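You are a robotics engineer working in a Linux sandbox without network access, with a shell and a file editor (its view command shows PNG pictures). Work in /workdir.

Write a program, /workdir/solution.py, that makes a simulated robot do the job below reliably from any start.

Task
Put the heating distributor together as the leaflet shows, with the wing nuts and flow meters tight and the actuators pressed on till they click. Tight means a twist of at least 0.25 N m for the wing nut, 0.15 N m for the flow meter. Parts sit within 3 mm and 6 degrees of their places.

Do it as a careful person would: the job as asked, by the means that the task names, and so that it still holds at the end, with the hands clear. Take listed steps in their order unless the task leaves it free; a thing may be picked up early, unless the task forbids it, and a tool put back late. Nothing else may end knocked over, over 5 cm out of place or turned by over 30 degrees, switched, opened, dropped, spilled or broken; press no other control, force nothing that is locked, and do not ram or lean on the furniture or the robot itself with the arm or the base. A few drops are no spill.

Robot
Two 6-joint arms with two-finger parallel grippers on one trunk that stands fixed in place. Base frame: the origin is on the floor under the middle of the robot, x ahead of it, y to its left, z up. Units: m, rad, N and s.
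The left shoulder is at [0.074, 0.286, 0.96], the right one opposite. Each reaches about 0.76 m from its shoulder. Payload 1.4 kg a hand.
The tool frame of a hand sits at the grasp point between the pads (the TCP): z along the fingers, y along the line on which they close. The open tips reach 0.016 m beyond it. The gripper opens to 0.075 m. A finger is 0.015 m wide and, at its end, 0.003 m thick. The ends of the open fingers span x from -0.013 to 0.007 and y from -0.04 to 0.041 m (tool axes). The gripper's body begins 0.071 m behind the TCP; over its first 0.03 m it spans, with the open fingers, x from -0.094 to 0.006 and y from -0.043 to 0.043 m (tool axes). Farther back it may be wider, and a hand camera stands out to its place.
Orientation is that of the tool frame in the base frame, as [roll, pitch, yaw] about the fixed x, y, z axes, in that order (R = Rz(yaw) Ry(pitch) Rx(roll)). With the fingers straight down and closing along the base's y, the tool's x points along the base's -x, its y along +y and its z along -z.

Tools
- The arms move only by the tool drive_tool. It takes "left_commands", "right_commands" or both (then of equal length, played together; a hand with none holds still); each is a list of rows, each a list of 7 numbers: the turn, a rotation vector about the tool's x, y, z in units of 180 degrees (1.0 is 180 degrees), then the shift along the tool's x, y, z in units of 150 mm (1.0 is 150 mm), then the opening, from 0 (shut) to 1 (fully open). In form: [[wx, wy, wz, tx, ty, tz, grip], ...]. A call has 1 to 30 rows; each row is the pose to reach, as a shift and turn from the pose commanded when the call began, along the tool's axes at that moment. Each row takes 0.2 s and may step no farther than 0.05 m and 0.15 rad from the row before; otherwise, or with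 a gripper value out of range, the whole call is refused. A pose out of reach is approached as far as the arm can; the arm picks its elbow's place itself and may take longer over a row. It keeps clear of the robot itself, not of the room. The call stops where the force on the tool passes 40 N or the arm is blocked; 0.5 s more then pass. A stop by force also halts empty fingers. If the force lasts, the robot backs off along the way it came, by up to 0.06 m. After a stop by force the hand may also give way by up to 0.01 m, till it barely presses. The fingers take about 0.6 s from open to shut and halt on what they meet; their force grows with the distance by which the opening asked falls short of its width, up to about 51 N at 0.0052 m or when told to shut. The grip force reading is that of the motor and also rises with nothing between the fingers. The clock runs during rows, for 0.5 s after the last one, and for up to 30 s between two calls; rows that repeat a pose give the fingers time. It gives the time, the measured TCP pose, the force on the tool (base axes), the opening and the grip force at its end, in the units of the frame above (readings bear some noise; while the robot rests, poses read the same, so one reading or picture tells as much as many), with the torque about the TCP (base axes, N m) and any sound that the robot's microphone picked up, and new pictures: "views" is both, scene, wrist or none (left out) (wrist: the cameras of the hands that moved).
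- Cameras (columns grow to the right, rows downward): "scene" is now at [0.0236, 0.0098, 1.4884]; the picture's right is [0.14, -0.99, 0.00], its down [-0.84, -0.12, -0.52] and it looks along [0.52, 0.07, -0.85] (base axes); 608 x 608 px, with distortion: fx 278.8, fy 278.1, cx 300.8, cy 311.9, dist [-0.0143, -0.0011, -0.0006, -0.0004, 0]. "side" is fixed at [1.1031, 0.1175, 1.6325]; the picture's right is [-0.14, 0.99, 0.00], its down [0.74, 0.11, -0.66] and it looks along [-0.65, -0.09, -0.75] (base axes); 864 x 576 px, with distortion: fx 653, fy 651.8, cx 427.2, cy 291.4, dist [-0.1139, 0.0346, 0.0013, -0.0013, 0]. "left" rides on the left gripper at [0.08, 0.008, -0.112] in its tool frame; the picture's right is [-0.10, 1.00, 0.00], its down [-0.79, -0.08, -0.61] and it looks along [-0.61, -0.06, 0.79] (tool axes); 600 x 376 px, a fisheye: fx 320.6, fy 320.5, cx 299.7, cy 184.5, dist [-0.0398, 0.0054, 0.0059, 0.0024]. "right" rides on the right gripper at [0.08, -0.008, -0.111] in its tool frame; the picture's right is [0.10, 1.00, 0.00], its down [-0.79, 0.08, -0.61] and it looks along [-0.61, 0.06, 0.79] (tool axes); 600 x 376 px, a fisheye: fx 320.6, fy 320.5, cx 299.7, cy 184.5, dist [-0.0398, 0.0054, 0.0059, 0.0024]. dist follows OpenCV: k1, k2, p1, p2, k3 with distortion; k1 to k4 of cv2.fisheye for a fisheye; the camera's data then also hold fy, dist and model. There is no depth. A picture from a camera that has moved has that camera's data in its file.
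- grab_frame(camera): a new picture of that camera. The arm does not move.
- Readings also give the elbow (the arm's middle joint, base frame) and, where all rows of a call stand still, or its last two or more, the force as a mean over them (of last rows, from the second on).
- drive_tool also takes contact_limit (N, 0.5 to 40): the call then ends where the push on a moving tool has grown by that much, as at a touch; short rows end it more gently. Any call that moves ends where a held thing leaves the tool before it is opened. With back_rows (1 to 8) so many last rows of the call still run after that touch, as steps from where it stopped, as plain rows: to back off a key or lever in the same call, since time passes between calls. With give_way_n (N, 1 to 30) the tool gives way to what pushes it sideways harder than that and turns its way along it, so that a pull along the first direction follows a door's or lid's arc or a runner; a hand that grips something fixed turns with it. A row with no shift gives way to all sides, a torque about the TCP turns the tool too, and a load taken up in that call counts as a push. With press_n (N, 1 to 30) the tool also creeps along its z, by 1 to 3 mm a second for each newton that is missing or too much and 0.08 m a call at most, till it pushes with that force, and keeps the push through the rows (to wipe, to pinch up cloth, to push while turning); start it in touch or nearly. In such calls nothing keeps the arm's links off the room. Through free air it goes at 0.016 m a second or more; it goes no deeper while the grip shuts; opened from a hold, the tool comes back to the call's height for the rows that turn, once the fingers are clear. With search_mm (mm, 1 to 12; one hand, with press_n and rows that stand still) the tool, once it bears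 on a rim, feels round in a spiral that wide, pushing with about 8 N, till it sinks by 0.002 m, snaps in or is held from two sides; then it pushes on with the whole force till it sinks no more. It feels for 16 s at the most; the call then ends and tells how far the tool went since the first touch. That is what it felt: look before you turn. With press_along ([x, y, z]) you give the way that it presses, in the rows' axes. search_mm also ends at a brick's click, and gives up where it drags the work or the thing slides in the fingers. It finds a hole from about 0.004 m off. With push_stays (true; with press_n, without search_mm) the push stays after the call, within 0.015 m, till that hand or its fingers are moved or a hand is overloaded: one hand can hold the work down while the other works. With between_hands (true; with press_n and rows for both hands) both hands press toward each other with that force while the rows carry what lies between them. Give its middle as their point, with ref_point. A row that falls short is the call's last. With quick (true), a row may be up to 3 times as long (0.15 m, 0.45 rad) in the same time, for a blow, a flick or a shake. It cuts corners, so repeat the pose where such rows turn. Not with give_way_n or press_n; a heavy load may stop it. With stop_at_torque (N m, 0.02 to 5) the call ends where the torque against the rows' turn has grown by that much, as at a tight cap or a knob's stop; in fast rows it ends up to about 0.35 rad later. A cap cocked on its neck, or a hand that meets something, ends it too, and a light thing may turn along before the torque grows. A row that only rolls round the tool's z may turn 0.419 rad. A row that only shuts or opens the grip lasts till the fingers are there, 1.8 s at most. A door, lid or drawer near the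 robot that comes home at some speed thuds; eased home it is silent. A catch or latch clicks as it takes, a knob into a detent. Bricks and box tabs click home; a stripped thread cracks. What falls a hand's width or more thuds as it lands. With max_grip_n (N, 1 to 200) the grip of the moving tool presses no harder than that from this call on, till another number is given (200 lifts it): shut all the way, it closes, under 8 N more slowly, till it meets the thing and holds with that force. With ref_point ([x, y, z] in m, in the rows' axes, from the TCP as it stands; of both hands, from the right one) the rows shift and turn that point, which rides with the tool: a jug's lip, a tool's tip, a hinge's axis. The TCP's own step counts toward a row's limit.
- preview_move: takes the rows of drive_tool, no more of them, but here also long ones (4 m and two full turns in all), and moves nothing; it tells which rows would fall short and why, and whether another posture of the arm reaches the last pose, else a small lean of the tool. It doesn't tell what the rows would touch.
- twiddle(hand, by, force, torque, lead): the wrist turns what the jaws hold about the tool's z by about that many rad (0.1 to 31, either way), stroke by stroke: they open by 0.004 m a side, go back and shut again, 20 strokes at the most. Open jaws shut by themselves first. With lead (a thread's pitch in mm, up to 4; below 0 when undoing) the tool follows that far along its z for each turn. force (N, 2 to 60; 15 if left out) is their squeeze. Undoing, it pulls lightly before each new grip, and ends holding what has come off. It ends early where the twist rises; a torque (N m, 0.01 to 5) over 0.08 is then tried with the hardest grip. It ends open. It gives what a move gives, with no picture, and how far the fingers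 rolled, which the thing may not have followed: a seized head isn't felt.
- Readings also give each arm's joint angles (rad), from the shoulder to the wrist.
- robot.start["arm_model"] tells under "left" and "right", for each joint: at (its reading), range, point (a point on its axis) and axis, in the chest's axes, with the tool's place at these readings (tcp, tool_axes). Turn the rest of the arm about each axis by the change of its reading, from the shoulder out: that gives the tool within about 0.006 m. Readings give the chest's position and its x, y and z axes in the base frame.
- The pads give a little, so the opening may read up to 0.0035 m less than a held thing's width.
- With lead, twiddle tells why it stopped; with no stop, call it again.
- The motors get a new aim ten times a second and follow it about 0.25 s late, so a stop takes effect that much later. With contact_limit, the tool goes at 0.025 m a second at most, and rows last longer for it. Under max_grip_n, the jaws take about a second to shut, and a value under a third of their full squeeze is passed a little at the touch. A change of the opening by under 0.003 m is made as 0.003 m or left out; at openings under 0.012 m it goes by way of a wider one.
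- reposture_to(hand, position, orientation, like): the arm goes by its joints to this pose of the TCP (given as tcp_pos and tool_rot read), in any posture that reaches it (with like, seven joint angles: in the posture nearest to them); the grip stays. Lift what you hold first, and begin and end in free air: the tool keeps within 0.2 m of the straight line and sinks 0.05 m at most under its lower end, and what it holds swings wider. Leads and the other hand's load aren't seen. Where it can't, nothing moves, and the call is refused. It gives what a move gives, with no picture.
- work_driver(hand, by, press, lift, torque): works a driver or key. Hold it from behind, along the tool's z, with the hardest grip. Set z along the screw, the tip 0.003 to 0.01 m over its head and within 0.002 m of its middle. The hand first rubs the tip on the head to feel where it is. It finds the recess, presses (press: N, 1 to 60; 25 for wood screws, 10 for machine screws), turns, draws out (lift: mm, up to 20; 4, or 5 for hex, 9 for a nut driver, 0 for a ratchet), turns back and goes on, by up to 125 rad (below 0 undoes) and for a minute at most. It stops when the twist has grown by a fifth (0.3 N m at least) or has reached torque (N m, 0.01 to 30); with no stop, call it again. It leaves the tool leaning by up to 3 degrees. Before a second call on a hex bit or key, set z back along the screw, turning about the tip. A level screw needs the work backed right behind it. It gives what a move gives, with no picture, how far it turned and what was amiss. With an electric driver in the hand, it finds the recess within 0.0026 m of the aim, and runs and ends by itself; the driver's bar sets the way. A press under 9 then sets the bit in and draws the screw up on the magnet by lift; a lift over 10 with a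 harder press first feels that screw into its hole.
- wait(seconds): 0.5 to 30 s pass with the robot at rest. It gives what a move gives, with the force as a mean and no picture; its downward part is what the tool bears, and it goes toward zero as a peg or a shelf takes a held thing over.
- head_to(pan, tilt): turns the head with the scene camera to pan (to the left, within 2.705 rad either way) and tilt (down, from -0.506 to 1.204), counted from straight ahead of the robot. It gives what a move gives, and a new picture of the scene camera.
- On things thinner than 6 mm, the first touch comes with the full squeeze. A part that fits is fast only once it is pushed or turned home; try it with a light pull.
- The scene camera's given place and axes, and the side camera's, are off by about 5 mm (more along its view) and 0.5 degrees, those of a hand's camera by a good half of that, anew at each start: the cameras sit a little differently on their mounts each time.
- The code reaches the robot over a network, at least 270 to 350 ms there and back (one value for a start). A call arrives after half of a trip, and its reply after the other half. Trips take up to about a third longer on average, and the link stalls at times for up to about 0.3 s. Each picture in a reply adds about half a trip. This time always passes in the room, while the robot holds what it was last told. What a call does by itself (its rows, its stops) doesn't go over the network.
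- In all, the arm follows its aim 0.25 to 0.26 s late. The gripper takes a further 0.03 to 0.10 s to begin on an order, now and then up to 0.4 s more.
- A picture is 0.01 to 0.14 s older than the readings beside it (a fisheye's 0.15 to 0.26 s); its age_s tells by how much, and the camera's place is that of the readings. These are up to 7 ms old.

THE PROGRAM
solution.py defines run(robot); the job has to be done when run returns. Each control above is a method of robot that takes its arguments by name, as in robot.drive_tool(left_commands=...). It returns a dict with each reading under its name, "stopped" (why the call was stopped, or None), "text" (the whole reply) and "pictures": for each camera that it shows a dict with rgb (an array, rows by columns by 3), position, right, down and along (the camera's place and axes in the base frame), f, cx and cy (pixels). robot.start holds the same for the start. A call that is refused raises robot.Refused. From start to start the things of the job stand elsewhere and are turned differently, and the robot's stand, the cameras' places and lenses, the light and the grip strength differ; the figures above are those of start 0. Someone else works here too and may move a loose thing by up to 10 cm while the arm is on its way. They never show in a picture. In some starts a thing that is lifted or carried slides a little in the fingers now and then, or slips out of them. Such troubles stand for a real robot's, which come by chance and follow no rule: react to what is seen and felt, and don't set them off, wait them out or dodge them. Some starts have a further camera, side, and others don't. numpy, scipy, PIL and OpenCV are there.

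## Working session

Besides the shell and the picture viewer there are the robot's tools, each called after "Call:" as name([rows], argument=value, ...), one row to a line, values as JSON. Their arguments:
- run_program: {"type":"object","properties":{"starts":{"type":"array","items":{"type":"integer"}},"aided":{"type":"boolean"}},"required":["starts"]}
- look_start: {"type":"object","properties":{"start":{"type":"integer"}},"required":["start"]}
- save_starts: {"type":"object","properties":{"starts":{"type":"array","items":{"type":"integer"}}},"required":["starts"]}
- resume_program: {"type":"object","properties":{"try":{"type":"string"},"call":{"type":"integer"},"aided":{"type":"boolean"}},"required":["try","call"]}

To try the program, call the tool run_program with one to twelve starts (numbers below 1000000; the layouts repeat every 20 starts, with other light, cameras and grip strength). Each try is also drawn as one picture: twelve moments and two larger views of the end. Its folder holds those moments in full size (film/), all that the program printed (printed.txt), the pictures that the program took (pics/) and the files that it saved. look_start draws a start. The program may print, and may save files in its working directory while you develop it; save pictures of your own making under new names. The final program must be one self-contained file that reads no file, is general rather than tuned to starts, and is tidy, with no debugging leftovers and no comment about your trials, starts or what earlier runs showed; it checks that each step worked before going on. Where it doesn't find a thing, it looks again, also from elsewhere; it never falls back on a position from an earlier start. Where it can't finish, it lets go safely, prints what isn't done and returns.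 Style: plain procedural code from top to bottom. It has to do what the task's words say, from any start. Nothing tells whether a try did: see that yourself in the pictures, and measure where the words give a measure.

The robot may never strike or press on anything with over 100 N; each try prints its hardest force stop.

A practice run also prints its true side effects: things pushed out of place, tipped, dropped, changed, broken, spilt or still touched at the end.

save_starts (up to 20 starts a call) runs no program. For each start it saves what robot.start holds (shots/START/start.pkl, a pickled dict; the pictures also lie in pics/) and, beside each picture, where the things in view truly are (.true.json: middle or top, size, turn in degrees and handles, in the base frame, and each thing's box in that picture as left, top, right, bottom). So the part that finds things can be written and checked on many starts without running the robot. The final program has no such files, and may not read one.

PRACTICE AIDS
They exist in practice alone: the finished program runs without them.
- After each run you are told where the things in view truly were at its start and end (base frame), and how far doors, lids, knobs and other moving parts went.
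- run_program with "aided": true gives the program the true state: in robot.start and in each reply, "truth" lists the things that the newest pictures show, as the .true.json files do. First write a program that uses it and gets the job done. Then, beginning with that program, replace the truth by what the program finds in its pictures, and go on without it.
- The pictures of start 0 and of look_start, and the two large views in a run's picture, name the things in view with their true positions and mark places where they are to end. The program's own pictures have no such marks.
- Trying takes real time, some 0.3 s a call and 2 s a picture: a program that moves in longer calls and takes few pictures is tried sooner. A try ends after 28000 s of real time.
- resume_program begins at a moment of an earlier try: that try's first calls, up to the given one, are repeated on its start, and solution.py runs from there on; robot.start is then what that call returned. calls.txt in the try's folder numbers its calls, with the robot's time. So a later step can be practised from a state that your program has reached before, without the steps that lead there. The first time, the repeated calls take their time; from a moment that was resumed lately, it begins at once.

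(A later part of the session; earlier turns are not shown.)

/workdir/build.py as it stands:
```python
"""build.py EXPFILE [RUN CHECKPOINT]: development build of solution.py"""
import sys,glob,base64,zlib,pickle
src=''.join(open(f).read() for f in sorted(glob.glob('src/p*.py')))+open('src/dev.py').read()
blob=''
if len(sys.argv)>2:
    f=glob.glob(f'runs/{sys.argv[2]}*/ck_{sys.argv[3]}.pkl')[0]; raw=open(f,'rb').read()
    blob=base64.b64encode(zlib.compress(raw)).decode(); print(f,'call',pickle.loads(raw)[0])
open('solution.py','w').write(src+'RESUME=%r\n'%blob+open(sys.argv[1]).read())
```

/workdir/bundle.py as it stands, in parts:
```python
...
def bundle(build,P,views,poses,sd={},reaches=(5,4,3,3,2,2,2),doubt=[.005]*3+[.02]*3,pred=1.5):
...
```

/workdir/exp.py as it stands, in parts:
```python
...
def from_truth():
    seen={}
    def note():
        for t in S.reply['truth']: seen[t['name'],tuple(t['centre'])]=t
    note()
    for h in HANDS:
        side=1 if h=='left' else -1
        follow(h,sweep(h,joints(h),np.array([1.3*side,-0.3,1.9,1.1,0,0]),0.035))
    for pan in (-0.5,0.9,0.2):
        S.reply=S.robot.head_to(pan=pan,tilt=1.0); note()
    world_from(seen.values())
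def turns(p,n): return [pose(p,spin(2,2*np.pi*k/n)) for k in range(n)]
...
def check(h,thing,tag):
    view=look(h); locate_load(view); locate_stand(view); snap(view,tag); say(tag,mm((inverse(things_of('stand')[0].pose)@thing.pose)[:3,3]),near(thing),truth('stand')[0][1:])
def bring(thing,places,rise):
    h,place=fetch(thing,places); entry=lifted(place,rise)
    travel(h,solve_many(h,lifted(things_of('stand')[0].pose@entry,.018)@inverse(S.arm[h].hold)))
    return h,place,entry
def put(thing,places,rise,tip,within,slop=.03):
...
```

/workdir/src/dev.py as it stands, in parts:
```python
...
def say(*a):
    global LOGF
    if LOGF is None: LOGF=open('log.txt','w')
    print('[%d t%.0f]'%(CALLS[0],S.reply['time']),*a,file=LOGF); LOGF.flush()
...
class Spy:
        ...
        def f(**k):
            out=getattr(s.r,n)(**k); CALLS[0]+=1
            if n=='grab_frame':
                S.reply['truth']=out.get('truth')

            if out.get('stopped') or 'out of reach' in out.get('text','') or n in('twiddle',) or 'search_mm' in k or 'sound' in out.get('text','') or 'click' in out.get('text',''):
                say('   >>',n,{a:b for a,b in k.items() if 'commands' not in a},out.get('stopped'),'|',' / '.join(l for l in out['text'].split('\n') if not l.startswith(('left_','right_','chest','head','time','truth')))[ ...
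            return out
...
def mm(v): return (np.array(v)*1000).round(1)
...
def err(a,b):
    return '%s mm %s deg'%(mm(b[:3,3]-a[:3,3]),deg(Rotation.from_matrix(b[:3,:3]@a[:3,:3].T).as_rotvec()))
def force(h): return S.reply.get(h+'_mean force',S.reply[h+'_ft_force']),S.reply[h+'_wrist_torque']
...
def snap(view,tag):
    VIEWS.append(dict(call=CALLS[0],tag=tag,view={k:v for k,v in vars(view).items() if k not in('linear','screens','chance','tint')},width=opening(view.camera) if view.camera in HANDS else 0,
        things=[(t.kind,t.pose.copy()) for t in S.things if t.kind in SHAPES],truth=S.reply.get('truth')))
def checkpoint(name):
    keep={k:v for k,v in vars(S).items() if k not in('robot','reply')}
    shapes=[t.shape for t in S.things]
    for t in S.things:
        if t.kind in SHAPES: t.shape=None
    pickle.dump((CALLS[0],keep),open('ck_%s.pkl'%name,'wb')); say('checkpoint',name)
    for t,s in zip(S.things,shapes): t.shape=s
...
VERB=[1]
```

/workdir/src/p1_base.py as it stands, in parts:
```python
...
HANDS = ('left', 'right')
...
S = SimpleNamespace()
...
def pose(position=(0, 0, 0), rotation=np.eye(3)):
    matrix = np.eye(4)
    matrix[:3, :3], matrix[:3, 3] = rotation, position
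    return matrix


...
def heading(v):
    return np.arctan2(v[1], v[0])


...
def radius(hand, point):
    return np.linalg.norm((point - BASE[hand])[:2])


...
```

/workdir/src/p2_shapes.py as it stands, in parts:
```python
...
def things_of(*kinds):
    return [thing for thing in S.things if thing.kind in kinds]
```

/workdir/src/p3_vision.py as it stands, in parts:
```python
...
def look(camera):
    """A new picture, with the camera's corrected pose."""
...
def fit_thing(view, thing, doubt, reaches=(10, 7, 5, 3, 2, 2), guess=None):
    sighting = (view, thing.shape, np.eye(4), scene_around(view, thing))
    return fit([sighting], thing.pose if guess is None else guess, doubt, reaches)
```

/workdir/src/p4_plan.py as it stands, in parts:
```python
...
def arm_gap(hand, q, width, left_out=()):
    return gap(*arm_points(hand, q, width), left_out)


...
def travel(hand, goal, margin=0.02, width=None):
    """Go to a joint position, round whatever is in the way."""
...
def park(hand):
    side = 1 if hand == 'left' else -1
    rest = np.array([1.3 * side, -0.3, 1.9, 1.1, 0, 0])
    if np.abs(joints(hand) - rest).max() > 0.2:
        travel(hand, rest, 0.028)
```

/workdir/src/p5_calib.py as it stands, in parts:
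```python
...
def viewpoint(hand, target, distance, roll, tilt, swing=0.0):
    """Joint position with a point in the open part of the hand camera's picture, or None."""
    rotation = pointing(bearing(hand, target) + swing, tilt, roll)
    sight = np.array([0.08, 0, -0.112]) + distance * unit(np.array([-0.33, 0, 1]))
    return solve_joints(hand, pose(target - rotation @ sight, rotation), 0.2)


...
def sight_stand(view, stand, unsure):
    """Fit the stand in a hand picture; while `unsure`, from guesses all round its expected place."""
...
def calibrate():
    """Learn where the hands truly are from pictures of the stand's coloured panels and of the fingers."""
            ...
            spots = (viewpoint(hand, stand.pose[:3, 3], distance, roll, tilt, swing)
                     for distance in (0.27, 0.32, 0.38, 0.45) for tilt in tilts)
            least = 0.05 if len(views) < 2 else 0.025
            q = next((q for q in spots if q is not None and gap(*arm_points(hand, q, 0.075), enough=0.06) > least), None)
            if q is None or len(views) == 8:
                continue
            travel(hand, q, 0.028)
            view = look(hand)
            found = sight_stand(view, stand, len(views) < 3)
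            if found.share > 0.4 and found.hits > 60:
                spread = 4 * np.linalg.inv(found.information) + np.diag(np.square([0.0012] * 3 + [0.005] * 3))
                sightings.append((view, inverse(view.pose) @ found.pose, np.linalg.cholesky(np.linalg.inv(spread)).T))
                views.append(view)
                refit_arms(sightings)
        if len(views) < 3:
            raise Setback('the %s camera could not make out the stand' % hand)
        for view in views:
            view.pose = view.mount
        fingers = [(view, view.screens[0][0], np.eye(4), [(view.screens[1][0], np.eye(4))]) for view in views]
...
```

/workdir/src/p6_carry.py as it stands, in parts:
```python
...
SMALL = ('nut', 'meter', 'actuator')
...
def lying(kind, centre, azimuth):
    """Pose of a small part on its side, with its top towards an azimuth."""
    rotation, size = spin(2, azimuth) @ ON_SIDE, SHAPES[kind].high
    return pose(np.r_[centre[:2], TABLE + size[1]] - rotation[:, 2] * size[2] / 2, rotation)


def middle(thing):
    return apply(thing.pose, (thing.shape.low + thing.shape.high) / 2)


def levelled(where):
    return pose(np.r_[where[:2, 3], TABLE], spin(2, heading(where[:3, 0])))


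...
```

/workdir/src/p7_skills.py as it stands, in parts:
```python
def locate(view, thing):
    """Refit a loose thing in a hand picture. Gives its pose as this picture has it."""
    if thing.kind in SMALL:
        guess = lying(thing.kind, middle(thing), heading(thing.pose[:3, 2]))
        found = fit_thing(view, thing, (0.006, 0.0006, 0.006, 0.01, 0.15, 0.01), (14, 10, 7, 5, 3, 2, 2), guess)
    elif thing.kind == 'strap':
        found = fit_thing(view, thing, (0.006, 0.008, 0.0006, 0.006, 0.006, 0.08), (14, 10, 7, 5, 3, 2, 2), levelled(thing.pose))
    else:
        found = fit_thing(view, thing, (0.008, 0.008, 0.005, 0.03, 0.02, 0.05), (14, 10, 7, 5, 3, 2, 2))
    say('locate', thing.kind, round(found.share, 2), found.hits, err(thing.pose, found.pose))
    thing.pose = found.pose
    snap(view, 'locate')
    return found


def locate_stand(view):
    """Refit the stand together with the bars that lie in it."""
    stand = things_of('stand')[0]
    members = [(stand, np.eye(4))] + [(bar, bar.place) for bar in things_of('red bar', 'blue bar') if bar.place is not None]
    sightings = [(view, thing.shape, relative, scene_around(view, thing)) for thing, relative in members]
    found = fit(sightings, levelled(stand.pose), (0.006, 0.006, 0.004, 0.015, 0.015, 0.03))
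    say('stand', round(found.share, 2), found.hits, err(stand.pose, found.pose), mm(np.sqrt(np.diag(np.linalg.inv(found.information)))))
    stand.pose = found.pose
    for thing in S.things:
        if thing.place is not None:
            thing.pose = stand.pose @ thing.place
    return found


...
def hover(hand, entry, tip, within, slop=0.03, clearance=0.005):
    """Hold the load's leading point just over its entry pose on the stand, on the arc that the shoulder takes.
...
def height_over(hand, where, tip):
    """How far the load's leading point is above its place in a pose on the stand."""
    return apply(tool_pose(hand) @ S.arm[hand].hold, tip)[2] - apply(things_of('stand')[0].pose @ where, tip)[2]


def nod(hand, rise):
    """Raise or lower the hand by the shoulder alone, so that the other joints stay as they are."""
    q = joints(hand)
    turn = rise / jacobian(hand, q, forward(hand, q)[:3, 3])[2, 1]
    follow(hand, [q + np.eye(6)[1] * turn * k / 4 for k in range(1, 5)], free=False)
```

```bash
cd /workdir; python3 - <<'E'
p=open('src/p7_skills.py').read()
a=p.index("def locate(view"); b=p.index("def locate_stand")
p=p[:a]+'''def locate(view, thing):
    """Refit a loose thing in a hand picture. Gives its pose as this picture has it."""
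    if thing.kind in SMALL:
        guess, doubt = lying(thing.kind, middle(thing), heading(thing.pose[:3, 2])), (0.006, 0.0006, 0.006, 0.01, 0.15, 0.01)
    elif thing.kind == 'strap':
        guess, doubt = levelled(thing.pose), (0.006, 0.008, 0.0006, 0.006, 0.006, 0.08)
    else:
        guess, doubt = thing.pose, (0.008, 0.008, 0.005, 0.03, 0.02, 0.05)
    fits = []
    for dx, dy in itertools.product((0, -0.009, 0.009), repeat=2):
        fits.append(fit_thing(view, thing, doubt, (14, 10, 7, 5, 3, 2, 2), pose((dx, dy, 0)) @ guess))
        if fits[-1].share > 0.6:
            break
    found = max(fits, key=lambda f: f.hits)
    say('locate', thing.kind, round(found.share, 2), found.hits, err(thing.pose, found.pose))
    thing.pose = found.pose
    snap(view, 'locate')
    return found


'''+p[b:]
open('src/p7_skills.py','w').write(p)
E
cat > e3.py <<'E'
def main():
    VERB[0]=0
    for th,x in zip(things_of('strap'),(-.105,.105)):
        put(th,turns((x,0,.072),2),.022,np.array([0,0,.012]),.0005)
    checkpoint('straps')
    th=things_of('nut')[1]; h,place,entry=bring(th,turns((-.105,0,.087),24),.019); tip=np.zeros(3)
    say('LAND',mm(hover(h,entry,tip,.0005))); S.job=(h,place,entry); checkpoint('nut')
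    nod(h,-height_over(h,entry,tip)-.007); say('SUNK',mm(-height_over(h,entry,tip)),force(h)); check(h,th,'down')
E
cat e1.py e2.py e3.py > exp.py; python3 build.py exp.py 022 bars; cat > lg.sh <<'E'
#!/bin/sh
cut -c1-${2:-170} /workdir/runs/$1*/log.txt | sed 's/deg \[.*//'
E
chmod +x lg.sh
```

```text
runs/022_start3/ck_bars.pkl call 119
```

Call:
resume_program(try="022_start3", call=119, aided=true)

```text
start 3: the program ran to its end; ended at 415 s after 80 calls; force stops 0; side effects: none; picture: runs/023_start3/film.png
truly, at the start (base frame, m): distributor stand middle [0.501, 0.206, 0.793], turned -95.0 degrees; red flow bar middle [0.504, 0.489, 0.788], turned -6.0 degrees; blue return bar middle [0.512, 0.576, 0.788], turned -6.0 degrees; clamp strap middle [0.311, 0.328, 0.747], turned 0.0 degrees; clamp strap middle [0.318, 0.123, 0.747], turned 14.0 degrees; wing nut middle [0.361, -0.117, 0.748], turned 90.0 degrees; wing nut middle [0.309, -0.204, 0.748], turned -174.0 degrees; flow meter middle [0.62, 0.01, 0.753], turned -172.0 degrees; valve actuator middle [0.7, -0.149, 0.76], turned -124.0 degrees; flow meter middle [0.61, -0.121, 0.753], turned -19.0 degrees; valve actuator middle [0.52, -0.232, 0.76], turned -53.0 degrees; flow meter middle [0.333, -0.007, 0.753], turned 63.0 degrees; valve actuator middle [0.426, -0.228, 0.76], turned 126.0 degrees; thumb screw middle [0.35, -0.429, 0.762], turned -90.0 degrees; thumb screw middle [0.35, -0.471, 0.762], turned -90.0 degrees; thumb screw middle [0.35, -0.387, 0.762], turned -90.0 degrees
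truly, at the end (base frame, m): distributor stand middle [0.501, 0.206, 0.793], turned -95.0 degrees; red flow bar middle [0.557, 0.217, 0.804], turned -95.0 degrees; blue return bar middle [0.448, 0.227, 0.804], turned -95.0 degrees; clamp strap middle [0.511, 0.309, 0.822], turned -95.0 degrees; clamp strap middle [0.491, 0.101, 0.822], turned 85.0 degrees; wing nut middle [0.361, -0.117, 0.748], turned 90.0 degrees; wing nut middle [0.306, -0.199, 0.747], turned -161.0 degrees; flow meter middle [0.62, 0.01, 0.753], turned -172.0 degrees; valve actuator middle [0.7, -0.149, 0.76], turned -124.0 degrees; flow meter middle [0.61, -0.121, 0.753], turned -19.0 degrees; valve actuator middle [0.52, -0.232, 0.76], turned -53.0 degrees; flow meter middle [0.333, -0.007, 0.753], turned 63.0 degrees; valve actuator middle [0.426, -0.228, 0.76], turned 126.0 degrees; thumb screw middle [0.35, -0.345, 0.762], turned -90.0 degrees; meter holder middle [0.445, -0.08, 0.751], turned -90.0 degrees; thumb screw middle [0.35, -0.387, 0.762], turned -90.0 degrees
()
    ~~~~^^
  File "solution.py", line 1263, in main
    th=things_of('nut')[1]; h,place,entry=bring(th,turns((-.105,0,.087),24),.019); tip=np.zeros(3)
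                                          ~~~~~^^^^^^^^^^^^^^^^^^^^^^^^^^^^^^^^^^
  File "solution.py", line 1245, in bring
    h,place=fetch(thing,places); entry=lifted(place,rise)
            ~~~~~^^^^^^^^^^^^^^
  File "solution.py", line 1075, in fetch
    pick(plan, thing)
    ~~~~^^^^^^^^^^^^^
  File "solution.py", line 1041, in pick
    raise Setback('the fingers missed the ' + thing.kind)
<run_path>.Setback: the fingers missed the nut
```

```bash
cd /workdir; ./lg.sh 023 | grep -v "stand 0"
```

```text
[119 t266] plan strap left 1 0.0 0.022 5.1 [0.5009 0.3069 0.8113]
[122 t278] locate strap 0.65 71 [-13.8  -1.2  -0.1] mm [-0.  -0.  -0.4] deg
[126 t284] locate strap 0.48 59 [-0.5 -0.1 -0. ] mm [-0.  0.  0.] deg
[128 t288] at grasp [ 0.  -0.  -1.6] mm [0.4 0.1 0. ] deg
[129 t290] closed 0.0214 55.2 ([1.1, -0.2, 0.8], [-0.1, 0.05, -0.03])
[131 t293] load 0.83 63 [0.6 0.4 0.7] mm [-0. -0.  0.] 
[133 t300] load 0.38 27 [ 0.  -0.5 -0.2] mm [ 0.1 -0.   0.2] 
[133 t300] hover [  3.    2.5 -10.4] mm [ 0.8 -0.8  0.1] deg ([0.51, 0.307, 0.857], -96.0, 1)
[138 t307] load 0.56 40 [ 0.  -0.3 -0.2] mm [0.  0.1 0. ] 
[138 t307] hover [1.  0.4 1.6] mm [ 0.2 -0.4  0.3] deg ([0.512, 0.309, 0.844], -96.0, 0)
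[141 t312] LAND [-0.3 -0.3  0. ]
[142 t314] SUNK 6.8 ([-2.8, -1.5, -0.8], [0.0, 0.03, 0.03])
[143 t314] load 0.54 38 [ 0.1  0.4 -0. ] mm [-0.  -0.1  0.1] 
[143 t314] down [-105.6   -2.4   86.8] ([0.51, 0.31, 0.834], -96.0, 1) ([0.501, 0.206, 0.793], -95.0, 0)
[144 t318] LEFT 2.9 ([5.6, -0.3, 6.1], [-0.02, 0.05, 0.05])
[148 t323] placed ([0.511, 0.309, 0.822], -95.0, 0)
[148 t323] plan strap left 1 0.0 0.022 10.3 [0.4783 0.0997 0.8114]
[150 t329] locate strap 0.71 92 [-10.9  -3.7   0.1] mm [-0.  -0.  -1.1] deg
[153 t334] locate strap 0.86 107 [ 0.1 -2.1 -0.1] mm [ 0.   0.  -0.1] deg
[155 t338] at grasp [ 0.5 -0.1  0.1] mm [ 0.3 -0.2  0. ] deg
[156 t339] closed 0.0214 55.2 ([-0.2, 0.8, -0.2], [0.02, 0.01, -0.01])
[158 t342] load 0.66 57 [0.3 0.  0.4] mm [-0.1 -0.4 -0.2] 
[160 t348] load 0.45 38 [-0.1 -0.4 -0.4] mm [-0.   1.  -0.4] 
[160 t348] hover [ 6.2 -2.8 -9. ] mm [-0.8 -1.1  0.1] deg ([0.486, 0.102, 0.858], 85.0, 1)
[170 t363] load 0.52 43 [-0.2  0.3 -0.5] mm [ 0.  -0.8  0.4] 
[170 t363] hover [ 0.7 -0.5 -0. ] mm [-0.2  0.4  0.3] deg ([0.491, 0.101, 0.847], 85.0, 1)
[176 t372] LAND [-0.4  0.3  0. ]
[177 t374] SUNK 6.8 ([-4.0, 2.0, -1.6], [-0.04, 0.0, 0.02])
[178 t374] load 0.64 47 [-0.  -0.2 -0.4] mm [ 0.1 -0.2  0.1] 
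[178 t374] down [104.7   1.   87.8] ([0.491, 0.101, 0.835], 85.0, 0) ([0.501, 0.206, 0.793], -95.0, 0)
[179 t377] LEFT 2.5 ([0.5, 0.5, 2.9], [0.08, 0.33, -0.01])
[183 t382] placed ([0.491, 0.101, 0.822], 85.0, 0)
[183 t382] checkpoint straps
[183 t382] plan nut left 1 0.0 0.042 45.2 [0.5021 0.3074 0.8282]
[185 t390] locate nut 0.24 21 [  8.6 -20.8   0.4] mm [ 0.1  0.2 11.4] deg
[187 t393] locate nut 0.24 22 [-2.   3.4 -0.3] mm [-0.1 -0.1  6.5] deg
[197 t410] at grasp [ 1.1 -1.5  9. ] mm [-0.3  0.  -0.2] deg
[198 t413] closed 0.0158 27.5 ([-1.1, 0.9, 1.1], [-0.01, 0.03, -0.03])
[199 t414] Traceback (most recent call last):
  File "solution.py", line 1202, in run
    main()
    ~~~~^^
  File "solution.py", line 1263, in main
    th=things_of('nut')[1]; h,place,entry=bring(th,turns((-.105,0,.087),24),.019); tip=np.zeros(3)
                                          ~~~~~^^^^^^^^^^^^^^^^^^^^^^^^^^^^^^^^^^
  File "solution.py", line 1245, in bring
    h,place=fetch(thing,places); entry=lifted(place,rise)
            ~~~~~^^^^^^^^^^^^^^
  File "solution.py", line 1075, in fetch
    pick(plan, thing)
    ~~~~^^^^^^^^^^^^^
  File "solution.py", line 1041, in pick
    raise Setback('the fingers missed the ' + thing.kind)
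<run_path>.Setback: the fingers missed the nut
```

```bash
cd /workdir
python3 - <<'E'
p=open('src/p5_calib.py').read()
p=p.replace("            found = sight_stand(view, stand, len(views) < 3)\n","            found = sight_stand(view, stand, len(views) < 3)\n            snap(view, 'cal')\n")
open('src/p5_calib.py','w').write(p)
p=open('e1.py').read()
p=p.replace("S.reply=S.robot.head_to(pan=pan,tilt=1.0); note()","S.reply=S.robot.head_to(pan=pan,tilt=1.0); note(); snap(look('scene'),'head')")
p=p.replace("for pan in (-0.5,0.9,0.2)","for pan in (-0.5,0.8,0.15)")
open('e1.py','w').write(p)
E
cat > e3.py <<'E'
def main():
    VERB[0]=0; from_truth(); calibrate(); checkpoint('cal')
    for h in HANDS:
        n=0
        for th in sorted(things_of(*SMALL,'strap','blue bar'),key=lambda t:middle(t)[1]):
            if h!=min(HANDS,key=lambda k:radius(k,middle(th))) or th.kind in('meter','actuator') and S.random.random()<.5: continue
            qs=(viewpoint(h,middle(th),d,roll,tilt) for d in(.22,.28,.36) for tilt in(0,.2,.4,.6) for roll in(0,1.5,-1.5))
            q=next((q for q in qs if q is not None and arm_gap(h,q,.075)>.025),None)
            if q is not None: travel(h,q,.028); snap(look(h),'part')
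        park(h)
E
cat e1.py e2.py e3.py > exp.py; python3 build.py exp.py
```

```text
(no output)
```

Call:
run_program(starts=[100,102,104,107,108,110,112,115,116,119], aided=true)

```text
start 100: the program ran to its end; ended at 177 s after 65 calls; force stops 0; side effects: none; picture: runs/024_start100/film.png
truly, at the start (base frame, m): distributor stand middle [0.54, 0.06, 0.793], turned -90.0 degrees; red flow bar middle [0.467, 0.347, 0.788], turned -16.0 degrees; blue return bar middle [0.49, 0.432, 0.788], turned -16.0 degrees; clamp strap middle [0.463, 0.238, 0.747], turned 89.0 degrees; clamp strap middle [0.398, 0.023, 0.747], turned 5.0 degrees; wing nut middle [0.347, 0.095, 0.748], turned -109.0 degrees; wing nut middle [0.361, -0.138, 0.748], turned 151.0 degrees; flow meter middle [0.573, -0.131, 0.753], turned -30.0 degrees; valve actuator middle [0.661, -0.176, 0.76], turned 120.0 degrees; flow meter middle [0.349, -0.281, 0.753], turned 47.0 degrees; valve actuator middle [0.559, -0.384, 0.76], turned -74.0 degrees; flow meter middle [0.435, -0.116, 0.753], turned 13.0 degrees; valve actuator middle [0.743, -0.305, 0.76], turned 66.0 degrees; bar rest middle [0.495, 0.385, 0.76], turned -16.0 degrees; meter holder middle [0.495, -0.23, 0.751], turned -90.0 degrees; thumb screw middle [0.4, -0.495, 0.762], turned -90.0 degrees
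truly, at the end (base frame, m): distributor stand middle [0.54, 0.06, 0.793], turned -90.0 degrees; red flow bar middle [0.467, 0.347, 0.788], turned -16.0 degrees; blue return bar middle [0.49, 0.432, 0.788], turned -16.0 degrees; clamp strap middle [0.463, 0.238, 0.747], turned 89.0 degrees; clamp strap middle [0.398, 0.023, 0.747], turned 5.0 degrees; wing nut middle [0.347, 0.095, 0.748], turned -109.0 degrees; wing nut middle [0.361, -0.138, 0.748], turned 151.0 degrees; flow meter middle [0.573, -0.131, 0.753], turned -30.0 degrees; valve actuator middle [0.661, -0.176, 0.76], turned 120.0 degrees; flow meter middle [0.349, -0.281, 0.753], turned 47.0 degrees; valve actuator middle [0.559, -0.384, 0.76], turned -74.0 degrees; flow meter middle [0.435, -0.116, 0.753], turned 13.0 degrees; valve actuator middle [0.743, -0.305, 0.76], turned 66.0 degrees; thumb screw middle [0.4, -0.537, 0.762], turned -90.0 degrees; thumb screw middle [0.4, -0.579, 0.762], turned -90.0 degrees; thumb screw middle [0.4, -0.495, 0.762], turned -90.0 degrees

start 102: the program ran to its end; ended at 184 s after 67 calls; force stops 0; side effects: none; picture: runs/024_start102/film.png
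truly, at the start (base frame, m): distributor stand middle [0.55, 0.205, 0.793], turned 98.0 degrees; red flow bar middle [0.502, 0.423, 0.788], turned -10.0 degrees; blue return bar middle [0.517, 0.51, 0.788], turned -10.0 degrees; clamp strap middle [0.361, 0.241, 0.747], turned -161.0 degrees; clamp strap middle [0.405, 0.064, 0.747], turned 1.0 degrees; wing nut middle [0.626, -0.022, 0.748], turned -179.0 degrees; wing nut middle [0.553, -0.285, 0.748], turned 41.0 degrees; flow meter middle [0.359, 0.001, 0.753], turned 20.0 degrees; valve actuator middle [0.409, -0.22, 0.76], turned 15.0 degrees; flow meter middle [0.364, -0.258, 0.753], turned -100.0 degrees; valve actuator middle [0.571, -0.113, 0.76], turned 25.0 degrees; flow meter middle [0.325, -0.071, 0.753], turned 171.0 degrees; valve actuator middle [0.684, -0.138, 0.76], turned 60.0 degrees; thumb screw middle [0.4, -0.479, 0.762], turned -90.0 degrees; thumb screw middle [0.4, -0.437, 0.762], turned -90.0 degrees; thumb screw middle [0.4, -0.521, 0.762], turned -90.0 degrees
truly, at the end (base frame, m): distributor stand middle [0.55, 0.205, 0.793], turned 98.0 degrees; red flow bar middle [0.502, 0.423, 0.788], turned -10.0 degrees; blue return bar middle [0.517, 0.51, 0.788], turned -10.0 degrees; clamp strap middle [0.361, 0.241, 0.747], turned -161.0 degrees; clamp strap middle [0.405, 0.064, 0.747], turned 1.0 degrees; wing nut middle [0.626, -0.022, 0.748], turned -179.0 degrees; wing nut middle [0.553, -0.285, 0.748], turned 41.0 degrees; flow meter middle [0.359, 0.001, 0.753], turned 20.0 degrees; valve actuator middle [0.409, -0.22, 0.76], turned 15.0 degrees; flow meter middle [0.364, -0.258, 0.753], turned -100.0 degrees; valve actuator middle [0.571, -0.113, 0.76], turned 25.0 degrees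; flow meter middle [0.325, -0.071, 0.753], turned 171.0 degrees; valve actuator middle [0.684, -0.138, 0.76], turned 60.0 degrees; thumb screw middle [0.4, -0.521, 0.762], turned -90.0 degrees; thumb screw middle [0.4, -0.479, 0.762], turned -90.0 degrees; thumb screw middle [0.4, -0.437, 0.762], turned -90.0 degrees

start 104: the program ran to its end; ended at 184 s after 70 calls; force stops 0; side effects: none; picture: runs/024_start104/film.png
truly, at the start (base frame, m): distributor stand middle [0.562, 0.156, 0.793], turned 180.0 degrees; red flow bar middle [0.469, 0.441, 0.788], turned 11.0 degrees; blue return bar middle [0.453, 0.528, 0.788], turned 11.0 degrees; clamp strap middle [0.367, 0.215, 0.747], turned -174.0 degrees; clamp strap middle [0.419, -0.094, 0.747], turned 170.0 degrees; wing nut middle [0.42, -0.227, 0.748], turned -80.0 degrees; wing nut middle [0.363, -0.238, 0.748], turned 113.0 degrees; flow meter middle [0.349, 0.096, 0.753], turned 5.0 degrees; valve actuator middle [0.477, -0.306, 0.76], turned -104.0 degrees; flow meter middle [0.676, 0.017, 0.753], turned 114.0 degrees; valve actuator middle [0.634, -0.177, 0.76], turned -22.0 degrees; flow meter middle [0.662, -0.031, 0.753], turned 9.0 degrees; valve actuator middle [0.575, -0.022, 0.76], turned 178.0 degrees; thumb screw middle [0.4, -0.437, 0.762], turned -90.0 degrees; thumb screw middle [0.4, -0.479, 0.762], turned -90.0 degrees; thumb screw middle [0.4, -0.395, 0.762], turned -90.0 degrees
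truly, at the end (base frame, m): distributor stand middle [0.562, 0.156, 0.793], turned 180.0 degrees; red flow bar middle [0.469, 0.441, 0.788], turned 11.0 degrees; blue return bar middle [0.453, 0.528, 0.788], turned 11.0 degrees; clamp strap middle [0.367, 0.215, 0.747], turned -174.0 degrees; clamp strap middle [0.419, -0.094, 0.747], turned 170.0 degrees; wing nut middle [0.42, -0.227, 0.748], turned -80.0 degrees; wing nut middle [0.363, -0.238, 0.748], turned 113.0 degrees; flow meter middle [0.349, 0.096, 0.753], turned 5.0 degrees; valve actuator middle [0.477, -0.306, 0.76], turned -104.0 degrees; flow meter middle [0.676, 0.017, 0.753], turned 114.0 degrees; valve actuator middle [0.634, -0.177, 0.76], turned -22.0 degrees; flow meter middle [0.662, -0.031, 0.753], turned 9.0 degrees; valve actuator middle [0.478, -0.001, 0.76], turned -114.0 degrees; thumb screw middle [0.4, -0.521, 0.762], turned -90.0 degrees; thumb screw middle [0.4, -0.479, 0.762], turned -90.0 degrees; thumb screw middle [0.4, -0.437, 0.762], turned -90.0 degrees

start 107: the program ran to its end; ended at 180 s after 66 calls; force stops 0; side effects: none; picture: runs/024_start107/film.png
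truly, at the start (base frame, m): distributor stand middle [0.617, 0.106, 0.793], turned -79.0 degrees; red flow bar middle [0.49, 0.389, 0.788], turned 3.0 degrees; blue return bar middle [0.485, 0.477, 0.788], turned 3.0 degrees; clamp strap middle [0.556, 0.287, 0.747], turned 92.0 degrees; clamp strap middle [0.414, -0.037, 0.747], turned 12.0 degrees; wing nut middle [0.797, -0.209, 0.748], turned 119.0 degrees; wing nut middle [0.431, -0.312, 0.748], turned -150.0 degrees; flow meter middle [0.617, -0.105, 0.753], turned 97.0 degrees; valve actuator middle [0.674, -0.346, 0.76], turned -77.0 degrees; flow meter middle [0.512, -0.124, 0.753], turned -130.0 degrees; valve actuator middle [0.703, -0.117, 0.76], turned 72.0 degrees; flow meter middle [0.418, 0.063, 0.753], turned 117.0 degrees; valve actuator middle [0.44, -0.228, 0.76], turned -48.0 degrees; thumb screw middle [0.45, -0.487, 0.762], turned -90.0 degrees; thumb screw middle [0.45, -0.445, 0.762], turned -90.0 degrees; thumb screw middle [0.45, -0.529, 0.762], turned -90.0 degrees
truly, at the end (base frame, m): distributor stand middle [0.617, 0.106, 0.793], turned -79.0 degrees; red flow bar middle [0.49, 0.389, 0.788], turned 3.0 degrees; blue return bar middle [0.485, 0.477, 0.788], turned 3.0 degrees; clamp strap middle [0.556, 0.287, 0.747], turned 92.0 degrees; clamp strap middle [0.414, -0.037, 0.747], turned 12.0 degrees; wing nut middle [0.797, -0.209, 0.748], turned 119.0 degrees; wing nut middle [0.431, -0.312, 0.748], turned -150.0 degrees; flow meter middle [0.617, -0.105, 0.753], turned 97.0 degrees; valve actuator middle [0.674, -0.346, 0.76], turned -77.0 degrees; flow meter middle [0.512, -0.124, 0.753], turned -130.0 degrees; valve actuator middle [0.692, -0.048, 0.76], turned 4.0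 degrees; flow meter middle [0.418, 0.063, 0.753], turned 117.0 degrees; valve actuator middle [0.44, -0.228, 0.76], turned -48.0 degrees; thumb screw middle [0.45, -0.529, 0.762], turned -90.0 degrees; thumb screw middle [0.45, -0.571, 0.762], turned -90.0 degrees; thumb screw middle [0.45, -0.487, 0.762], turned -90.0 degrees

start 108: the program ran to its end; ended at 189 s after 66 calls; force stops 0; side effects: none; picture: runs/024_start108/film.png
truly, at the start (base frame, m): distributor stand middle [0.572, -0.01, 0.793], turned -95.0 degrees; red flow bar middle [0.57, 0.285, 0.788], turned 14.0 degrees; blue return bar middle [0.549, 0.37, 0.788], turned 14.0 degrees; clamp strap middle [0.541, 0.173, 0.747], turned -86.0 degrees; clamp strap middle [0.43, -0.085, 0.747], turned 0.0 degrees; wing nut middle [0.394, -0.352, 0.748], turned 126.0 degrees; wing nut middle [0.367, -0.006, 0.748], turned 122.0 degrees; flow meter middle [0.562, -0.401, 0.753], turned -119.0 degrees; valve actuator middle [0.665, -0.236, 0.76], turned -104.0 degrees; flow meter middle [0.383, -0.131, 0.753], turned -126.0 degrees; valve actuator middle [0.797, -0.354, 0.76], turned 70.0 degrees; flow meter middle [0.728, -0.141, 0.753], turned -43.0 degrees; valve actuator middle [0.449, -0.261, 0.76], turned -169.0 degrees; meter holder middle [0.575, -0.285, 0.751], turned -100.0 degrees; bar rest middle [0.576, 0.331, 0.76], turned 14.0 degrees
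truly, at the end (base frame, m): distributor stand middle [0.572, -0.01, 0.793], turned -95.0 degrees; red flow bar middle [0.57, 0.285, 0.788], turned 14.0 degrees; blue return bar middle [0.549, 0.37, 0.788], turned 14.0 degrees; clamp strap middle [0.541, 0.173, 0.747], turned -86.0 degrees; clamp strap middle [0.43, -0.085, 0.747], turned 0.0 degrees; wing nut middle [0.394, -0.352, 0.748], turned 126.0 degrees; wing nut middle [0.367, -0.006, 0.748], turned 122.0 degrees; flow meter middle [0.562, -0.401, 0.753], turned -119.0 degrees; valve actuator middle [0.665, -0.236, 0.76], turned -104.0 degrees; flow meter middle [0.383, -0.131, 0.753], turned -126.0 degrees; valve actuator middle [0.797, -0.354, 0.76], turned 70.0 degrees; flow meter middle [0.728, -0.141, 0.753], turned -43.0 degrees; valve actuator middle [0.449, -0.261, 0.76], turned -169.0 degrees; thumb screw middle [0.45, -0.545, 0.762], turned -90.0 degrees; thumb screw middle [0.45, -0.587, 0.762], turned -90.0 degrees; thumb screw middle [0.45, -0.629, 0.762], turned -90.0 degrees

start 110: the program ran to its end; ended at 181 s after 68 calls; force stops 0; side effects: none; picture: runs/024_start110/film.png
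truly, at the start (base frame, m): distributor stand middle [0.493, 0.242, 0.793], turned -89.0 degrees; red flow bar middle [0.419, 0.445, 0.788], turned 0.0 degrees; blue return bar middle [0.474, 0.616, 0.778], turned -2.0 degrees; clamp strap middle [0.32, 0.276, 0.747], turned -12.0 degrees; clamp strap middle [0.343, 0.082, 0.747], turned 179.0 degrees; wing nut middle [0.712, -0.099, 0.748], turned -152.0 degrees; wing nut middle [0.346, -0.205, 0.748], turned -72.0 degrees; flow meter middle [0.362, 0.276, 0.753], turned -34.0 degrees; valve actuator middle [0.631, 0.148, 0.76], turned -92.0 degrees; flow meter middle [0.612, -0.048, 0.753], turned 61.0 degrees; valve actuator middle [0.578, 0.026, 0.76], turned -89.0 degrees; flow meter middle [0.342, -0.035, 0.753], turned -168.0 degrees; valve actuator middle [0.54, -0.192, 0.76], turned 41.0 degrees; bar rest middle [0.435, 0.489, 0.76], turned 0.0 degrees; meter holder middle [0.445, -0.08, 0.751], turned -90.0 degrees; thumb screw middle [0.35, -0.345, 0.762], turned -90.0 degrees
truly, at the end (base frame, m): distributor stand middle [0.493, 0.242, 0.793], turned -89.0 degrees; red flow bar middle [0.419, 0.445, 0.788], turned 0.0 degrees; blue return bar middle [0.474, 0.616, 0.778], turned -2.0 degrees; clamp strap middle [0.32, 0.276, 0.747], turned -12.0 degrees; clamp strap middle [0.343, 0.082, 0.747], turned 179.0 degrees; wing nut middle [0.712, -0.099, 0.748], turned -152.0 degrees; wing nut middle [0.346, -0.205, 0.748], turned -72.0 degrees; flow meter middle [0.362, 0.276, 0.753], turned -34.0 degrees; valve actuator middle [0.631, 0.148, 0.76], turned -92.0 degrees; flow meter middle [0.612, -0.048, 0.753], turned 61.0 degrees; valve actuator middle [0.578, 0.026, 0.76], turned -89.0 degrees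; flow meter middle [0.342, -0.035, 0.753], turned -168.0 degrees; valve actuator middle [0.54, -0.192, 0.76], turned 41.0 degrees; thumb screw middle [0.35, -0.471, 0.762], turned -90.0 degrees; thumb screw middle [0.35, -0.429, 0.762], turned -90.0 degrees; blanking plug middle [0.35, -0.527, 0.748], turned -90.0 degrees

start 112: the program ran to its end; ended at 184 s after 67 calls; force stops 0; side effects: none; picture: runs/024_start112/film.png
truly, at the start (base frame, m): distributor stand middle [0.494, 0.139, 0.793], turned 1.0 degrees; red flow bar middle [0.466, 0.466, 0.788], turned 0.0 degrees; blue return bar middle [0.528, 0.618, 0.76], turned -130.0 degrees; clamp strap middle [0.505, 0.273, 0.747], turned -95.0 degrees; clamp strap middle [0.504, 0.387, 0.747], turned -103.0 degrees; wing nut middle [0.308, 0.261, 0.748], turned -114.0 degrees; wing nut middle [0.326, -0.094, 0.748], turned 8.0 degrees; flow meter middle [0.342, -0.187, 0.753], turned 140.0 degrees; valve actuator middle [0.547, -0.066, 0.76], turned -106.0 degrees; flow meter middle [0.529, -0.236, 0.753], turned -13.0 degrees; valve actuator middle [0.302, 0.147, 0.76], turned -28.0 degrees; flow meter middle [0.515, -0.133, 0.753], turned 105.0 degrees; valve actuator middle [0.634, -0.1, 0.76], turned -75.0 degrees; thumb screw middle [0.35, -0.471, 0.762], turned -90.0 degrees; thumb screw middle [0.35, -0.429, 0.762], turned -90.0 degrees; thumb screw middle [0.35, -0.387, 0.762], turned -90.0 degrees
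truly, at the end (base frame, m): distributor stand middle [0.494, 0.139, 0.793], turned 1.0 degrees; red flow bar middle [0.466, 0.466, 0.788], turned 0.0 degrees; blue return bar middle [0.528, 0.618, 0.76], turned -130.0 degrees; clamp strap middle [0.505, 0.273, 0.747], turned -95.0 degrees; clamp strap middle [0.504, 0.387, 0.747], turned -103.0 degrees; wing nut middle [0.308, 0.261, 0.748], turned -114.0 degrees; wing nut middle [0.326, -0.094, 0.748], turned 8.0 degrees; flow meter middle [0.342, -0.187, 0.753], turned 140.0 degrees; valve actuator middle [0.547, -0.066, 0.76], turned -106.0 degrees; flow meter middle [0.529, -0.236, 0.753], turned -13.0 degrees; valve actuator middle [0.302, 0.147, 0.76], turned -28.0 degrees; flow meter middle [0.515, -0.133, 0.753], turned 105.0 degrees; valve actuator middle [0.634, -0.1, 0.76], turned -75.0 degrees; thumb screw middle [0.35, -0.471, 0.762], turned -90.0 degrees; cable entry plate middle [0.325, -0.655, 0.753], turned -90.0 degrees; blanking plug middle [0.35, -0.527, 0.748], turned -90.0 degrees

start 115: the program ran to its end; ended at 190 s after 66 calls; force stops 0; side effects: none; picture: runs/024_start115/film.png
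truly, at the start (base frame, m): distributor stand middle [0.594, 0.155, 0.793], turned -107.0 degrees; red flow bar middle [0.508, 0.393, 0.788], turned -13.0 degrees; blue return bar middle [0.609, 0.513, 0.765], turned 16.0 degrees; clamp strap middle [0.397, 0.23, 0.747], turned 6.0 degrees; clamp strap middle [0.43, 0.015, 0.747], turned 0.0 degrees; wing nut middle [0.378, 0.047, 0.748], turned 76.0 degrees; wing nut middle [0.38, -0.202, 0.748], turned 153.0 degrees; flow meter middle [0.536, -0.059, 0.753], turned 58.0 degrees; valve actuator middle [0.443, -0.179, 0.76], turned 80.0 degrees; flow meter middle [0.493, -0.307, 0.753], turned 30.0 degrees; valve actuator middle [0.403, -0.303, 0.76], turned 18.0 degrees; flow meter middle [0.383, -0.061, 0.753], turned 62.0 degrees; valve actuator middle [0.691, -0.183, 0.76], turned 130.0 degrees; meter holder middle [0.524, -0.175, 0.751], turned -97.0 degrees; thumb screw middle [0.45, -0.445, 0.762], turned -90.0 degrees; thumb screw middle [0.45, -0.487, 0.762], turned -90.0 degrees
truly, at the end (base frame, m): distributor stand middle [0.594, 0.155, 0.793], turned -107.0 degrees; red flow bar middle [0.508, 0.393, 0.788], turned -13.0 degrees; blue return bar middle [0.609, 0.513, 0.765], turned 16.0 degrees; clamp strap middle [0.397, 0.23, 0.747], turned 6.0 degrees; clamp strap middle [0.43, 0.015, 0.747], turned 0.0 degrees; wing nut middle [0.378, 0.047, 0.748], turned 76.0 degrees; wing nut middle [0.38, -0.202, 0.748], turned 153.0 degrees; flow meter middle [0.536, -0.059, 0.753], turned 58.0 degrees; valve actuator middle [0.443, -0.179, 0.76], turned 80.0 degrees; flow meter middle [0.493, -0.307, 0.753], turned 30.0 degrees; valve actuator middle [0.403, -0.303, 0.76], turned 18.0 degrees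; flow meter middle [0.383, -0.061, 0.753], turned 62.0 degrees; valve actuator middle [0.691, -0.183, 0.76], turned 130.0 degrees; thumb screw middle [0.45, -0.529, 0.762], turned -90.0 degrees; thumb screw middle [0.45, -0.571, 0.762], turned -90.0 degrees; thumb screw middle [0.45, -0.487, 0.762], turned -90.0 degrees

start 116: the program ran to its end; ended at 186 s after 65 calls; force stops 0; side effects: none; picture: runs/024_start116/film.png
truly, at the start (base frame, m): distributor stand middle [0.64, 0.13, 0.793], turned 84.0 degrees; red flow bar middle [0.526, 0.398, 0.788], turned -17.0 degrees; blue return bar middle [0.552, 0.482, 0.788], turned -17.0 degrees; clamp strap middle [0.401, 0.18, 0.747], turned 1.0 degrees; clamp strap middle [0.455, 0.037, 0.747], turned 3.0 degrees; wing nut middle [0.434, -0.194, 0.748], turned -4.0 degrees; wing nut middle [0.761, -0.217, 0.748], turned -93.0 degrees; flow meter middle [0.493, -0.326, 0.753], turned 137.0 degrees; valve actuator middle [0.433, -0.121, 0.76], turned 30.0 degrees; flow meter middle [0.51, 0.081, 0.753], turned 138.0 degrees; valve actuator middle [0.619, -0.206, 0.76], turned -84.0 degrees; flow meter middle [0.402, -0.265, 0.753], turned 161.0 degrees; valve actuator middle [0.437, -0.349, 0.76], turned -178.0 degrees; meter holder middle [0.545, -0.18, 0.751], turned -90.0 degrees; thumb screw middle [0.45, -0.445, 0.762], turned -90.0 degrees; thumb screw middle [0.45, -0.487, 0.762], turned -90.0 degrees
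truly, at the end (base frame, m): distributor stand middle [0.64, 0.13, 0.793], turned 84.0 degrees; red flow bar middle [0.526, 0.398, 0.788], turned -17.0 degrees; blue return bar middle [0.552, 0.482, 0.788], turned -17.0 degrees; clamp strap middle [0.401, 0.18, 0.747], turned 1.0 degrees; clamp strap middle [0.455, 0.037, 0.747], turned 3.0 degrees; wing nut middle [0.434, -0.194, 0.748], turned -4.0 degrees; wing nut middle [0.761, -0.217, 0.748], turned -93.0 degrees; flow meter middle [0.493, -0.326, 0.753], turned 137.0 degrees; valve actuator middle [0.433, -0.121, 0.76], turned 30.0 degrees; flow meter middle [0.51, 0.081, 0.753], turned 138.0 degrees; valve actuator middle [0.619, -0.206, 0.76], turned -84.0 degrees; flow meter middle [0.402, -0.265, 0.753], turned 161.0 degrees; valve actuator middle [0.437, -0.349, 0.76], turned -178.0 degrees; thumb screw middle [0.45, -0.529, 0.762], turned -90.0 degrees; thumb screw middle [0.45, -0.571, 0.762], turned -90.0 degrees; thumb screw middle [0.45, -0.487, 0.762], turned -90.0 degrees

start 119: the program ran to its end; ended at 182 s after 66 calls; force stops 0; side effects: none; picture: runs/024_start119/film.png
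truly, at the start (base frame, m): distributor stand middle [0.59, 0.11, 0.793], turned -90.0 degrees; red flow bar middle [0.557, 0.362, 0.788], turned 0.0 degrees; blue return bar middle [0.525, 0.486, 0.782], turned 160.0 degrees; clamp strap middle [0.443, 0.194, 0.747], turned 17.0 degrees; clamp strap middle [0.395, -0.012, 0.747], turned 6.0 degrees; wing nut middle [0.394, -0.131, 0.748], turned 179.0 degrees; wing nut middle [0.433, -0.264, 0.748], turned 108.0 degrees; flow meter middle [0.686, -0.113, 0.753], turned 7.0 degrees; valve actuator middle [0.758, -0.243, 0.76], turned 119.0 degrees; flow meter middle [0.457, -0.102, 0.753], turned 110.0 degrees; valve actuator middle [0.416, -0.193, 0.76], turned -151.0 degrees; flow meter middle [0.725, 0.049, 0.753], turned -121.0 degrees; valve actuator middle [0.539, -0.36, 0.76], turned -8.0 degrees; meter holder middle [0.545, -0.18, 0.751], turned -90.0 degrees; thumb screw middle [0.45, -0.445, 0.762], turned -90.0 degrees; thumb screw middle [0.45, -0.487, 0.762], turned -90.0 degrees
truly, at the end (base frame, m): distributor stand middle [0.59, 0.11, 0.793], turned -90.0 degrees; red flow bar middle [0.557, 0.362, 0.788], turned 0.0 degrees; blue return bar middle [0.525, 0.486, 0.782], turned 160.0 degrees; clamp strap middle [0.443, 0.194, 0.747], turned 17.0 degrees; clamp strap middle [0.395, -0.012, 0.747], turned 6.0 degrees; wing nut middle [0.394, -0.131, 0.748], turned 179.0 degrees; wing nut middle [0.433, -0.264, 0.748], turned 108.0 degrees; flow meter middle [0.686, -0.113, 0.753], turned 7.0 degrees; valve actuator middle [0.758, -0.243, 0.76], turned 119.0 degrees; flow meter middle [0.457, -0.102, 0.753], turned 110.0 degrees; valve actuator middle [0.416, -0.193, 0.76], turned -151.0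 degrees; flow meter middle [0.725, 0.049, 0.753], turned -121.0 degrees; valve actuator middle [0.539, -0.36, 0.76], turned -8.0 degrees; thumb screw middle [0.45, -0.529, 0.762], turned -90.0 degrees; thumb screw middle [0.45, -0.571, 0.762], turned -90.0 degrees; thumb screw middle [0.45, -0.487, 0.762], turned -90.0 degrees
```

```bash
cd /workdir; ls runs | tail -11; for d in runs/02[4-9]* runs/03*; do tail -1 $d/log.txt | cut -c1-150; done
```

```text
023_start3
024_start100
024_start102
024_start104
024_start107
024_start108
024_start110
024_start112
024_start115
024_start116
024_start119
[46 t122] checkpoint cal
[46 t126] checkpoint cal
[48 t127] checkpoint cal
[46 t121] checkpoint cal
[47 t130] checkpoint cal
[47 t123] checkpoint cal
[46 t123] checkpoint cal
[46 t133] checkpoint cal
[46 t127] checkpoint cal
[46 t128] checkpoint caltail: cannot open 'runs/03*/log.txt' for reading: No such file or directory
```

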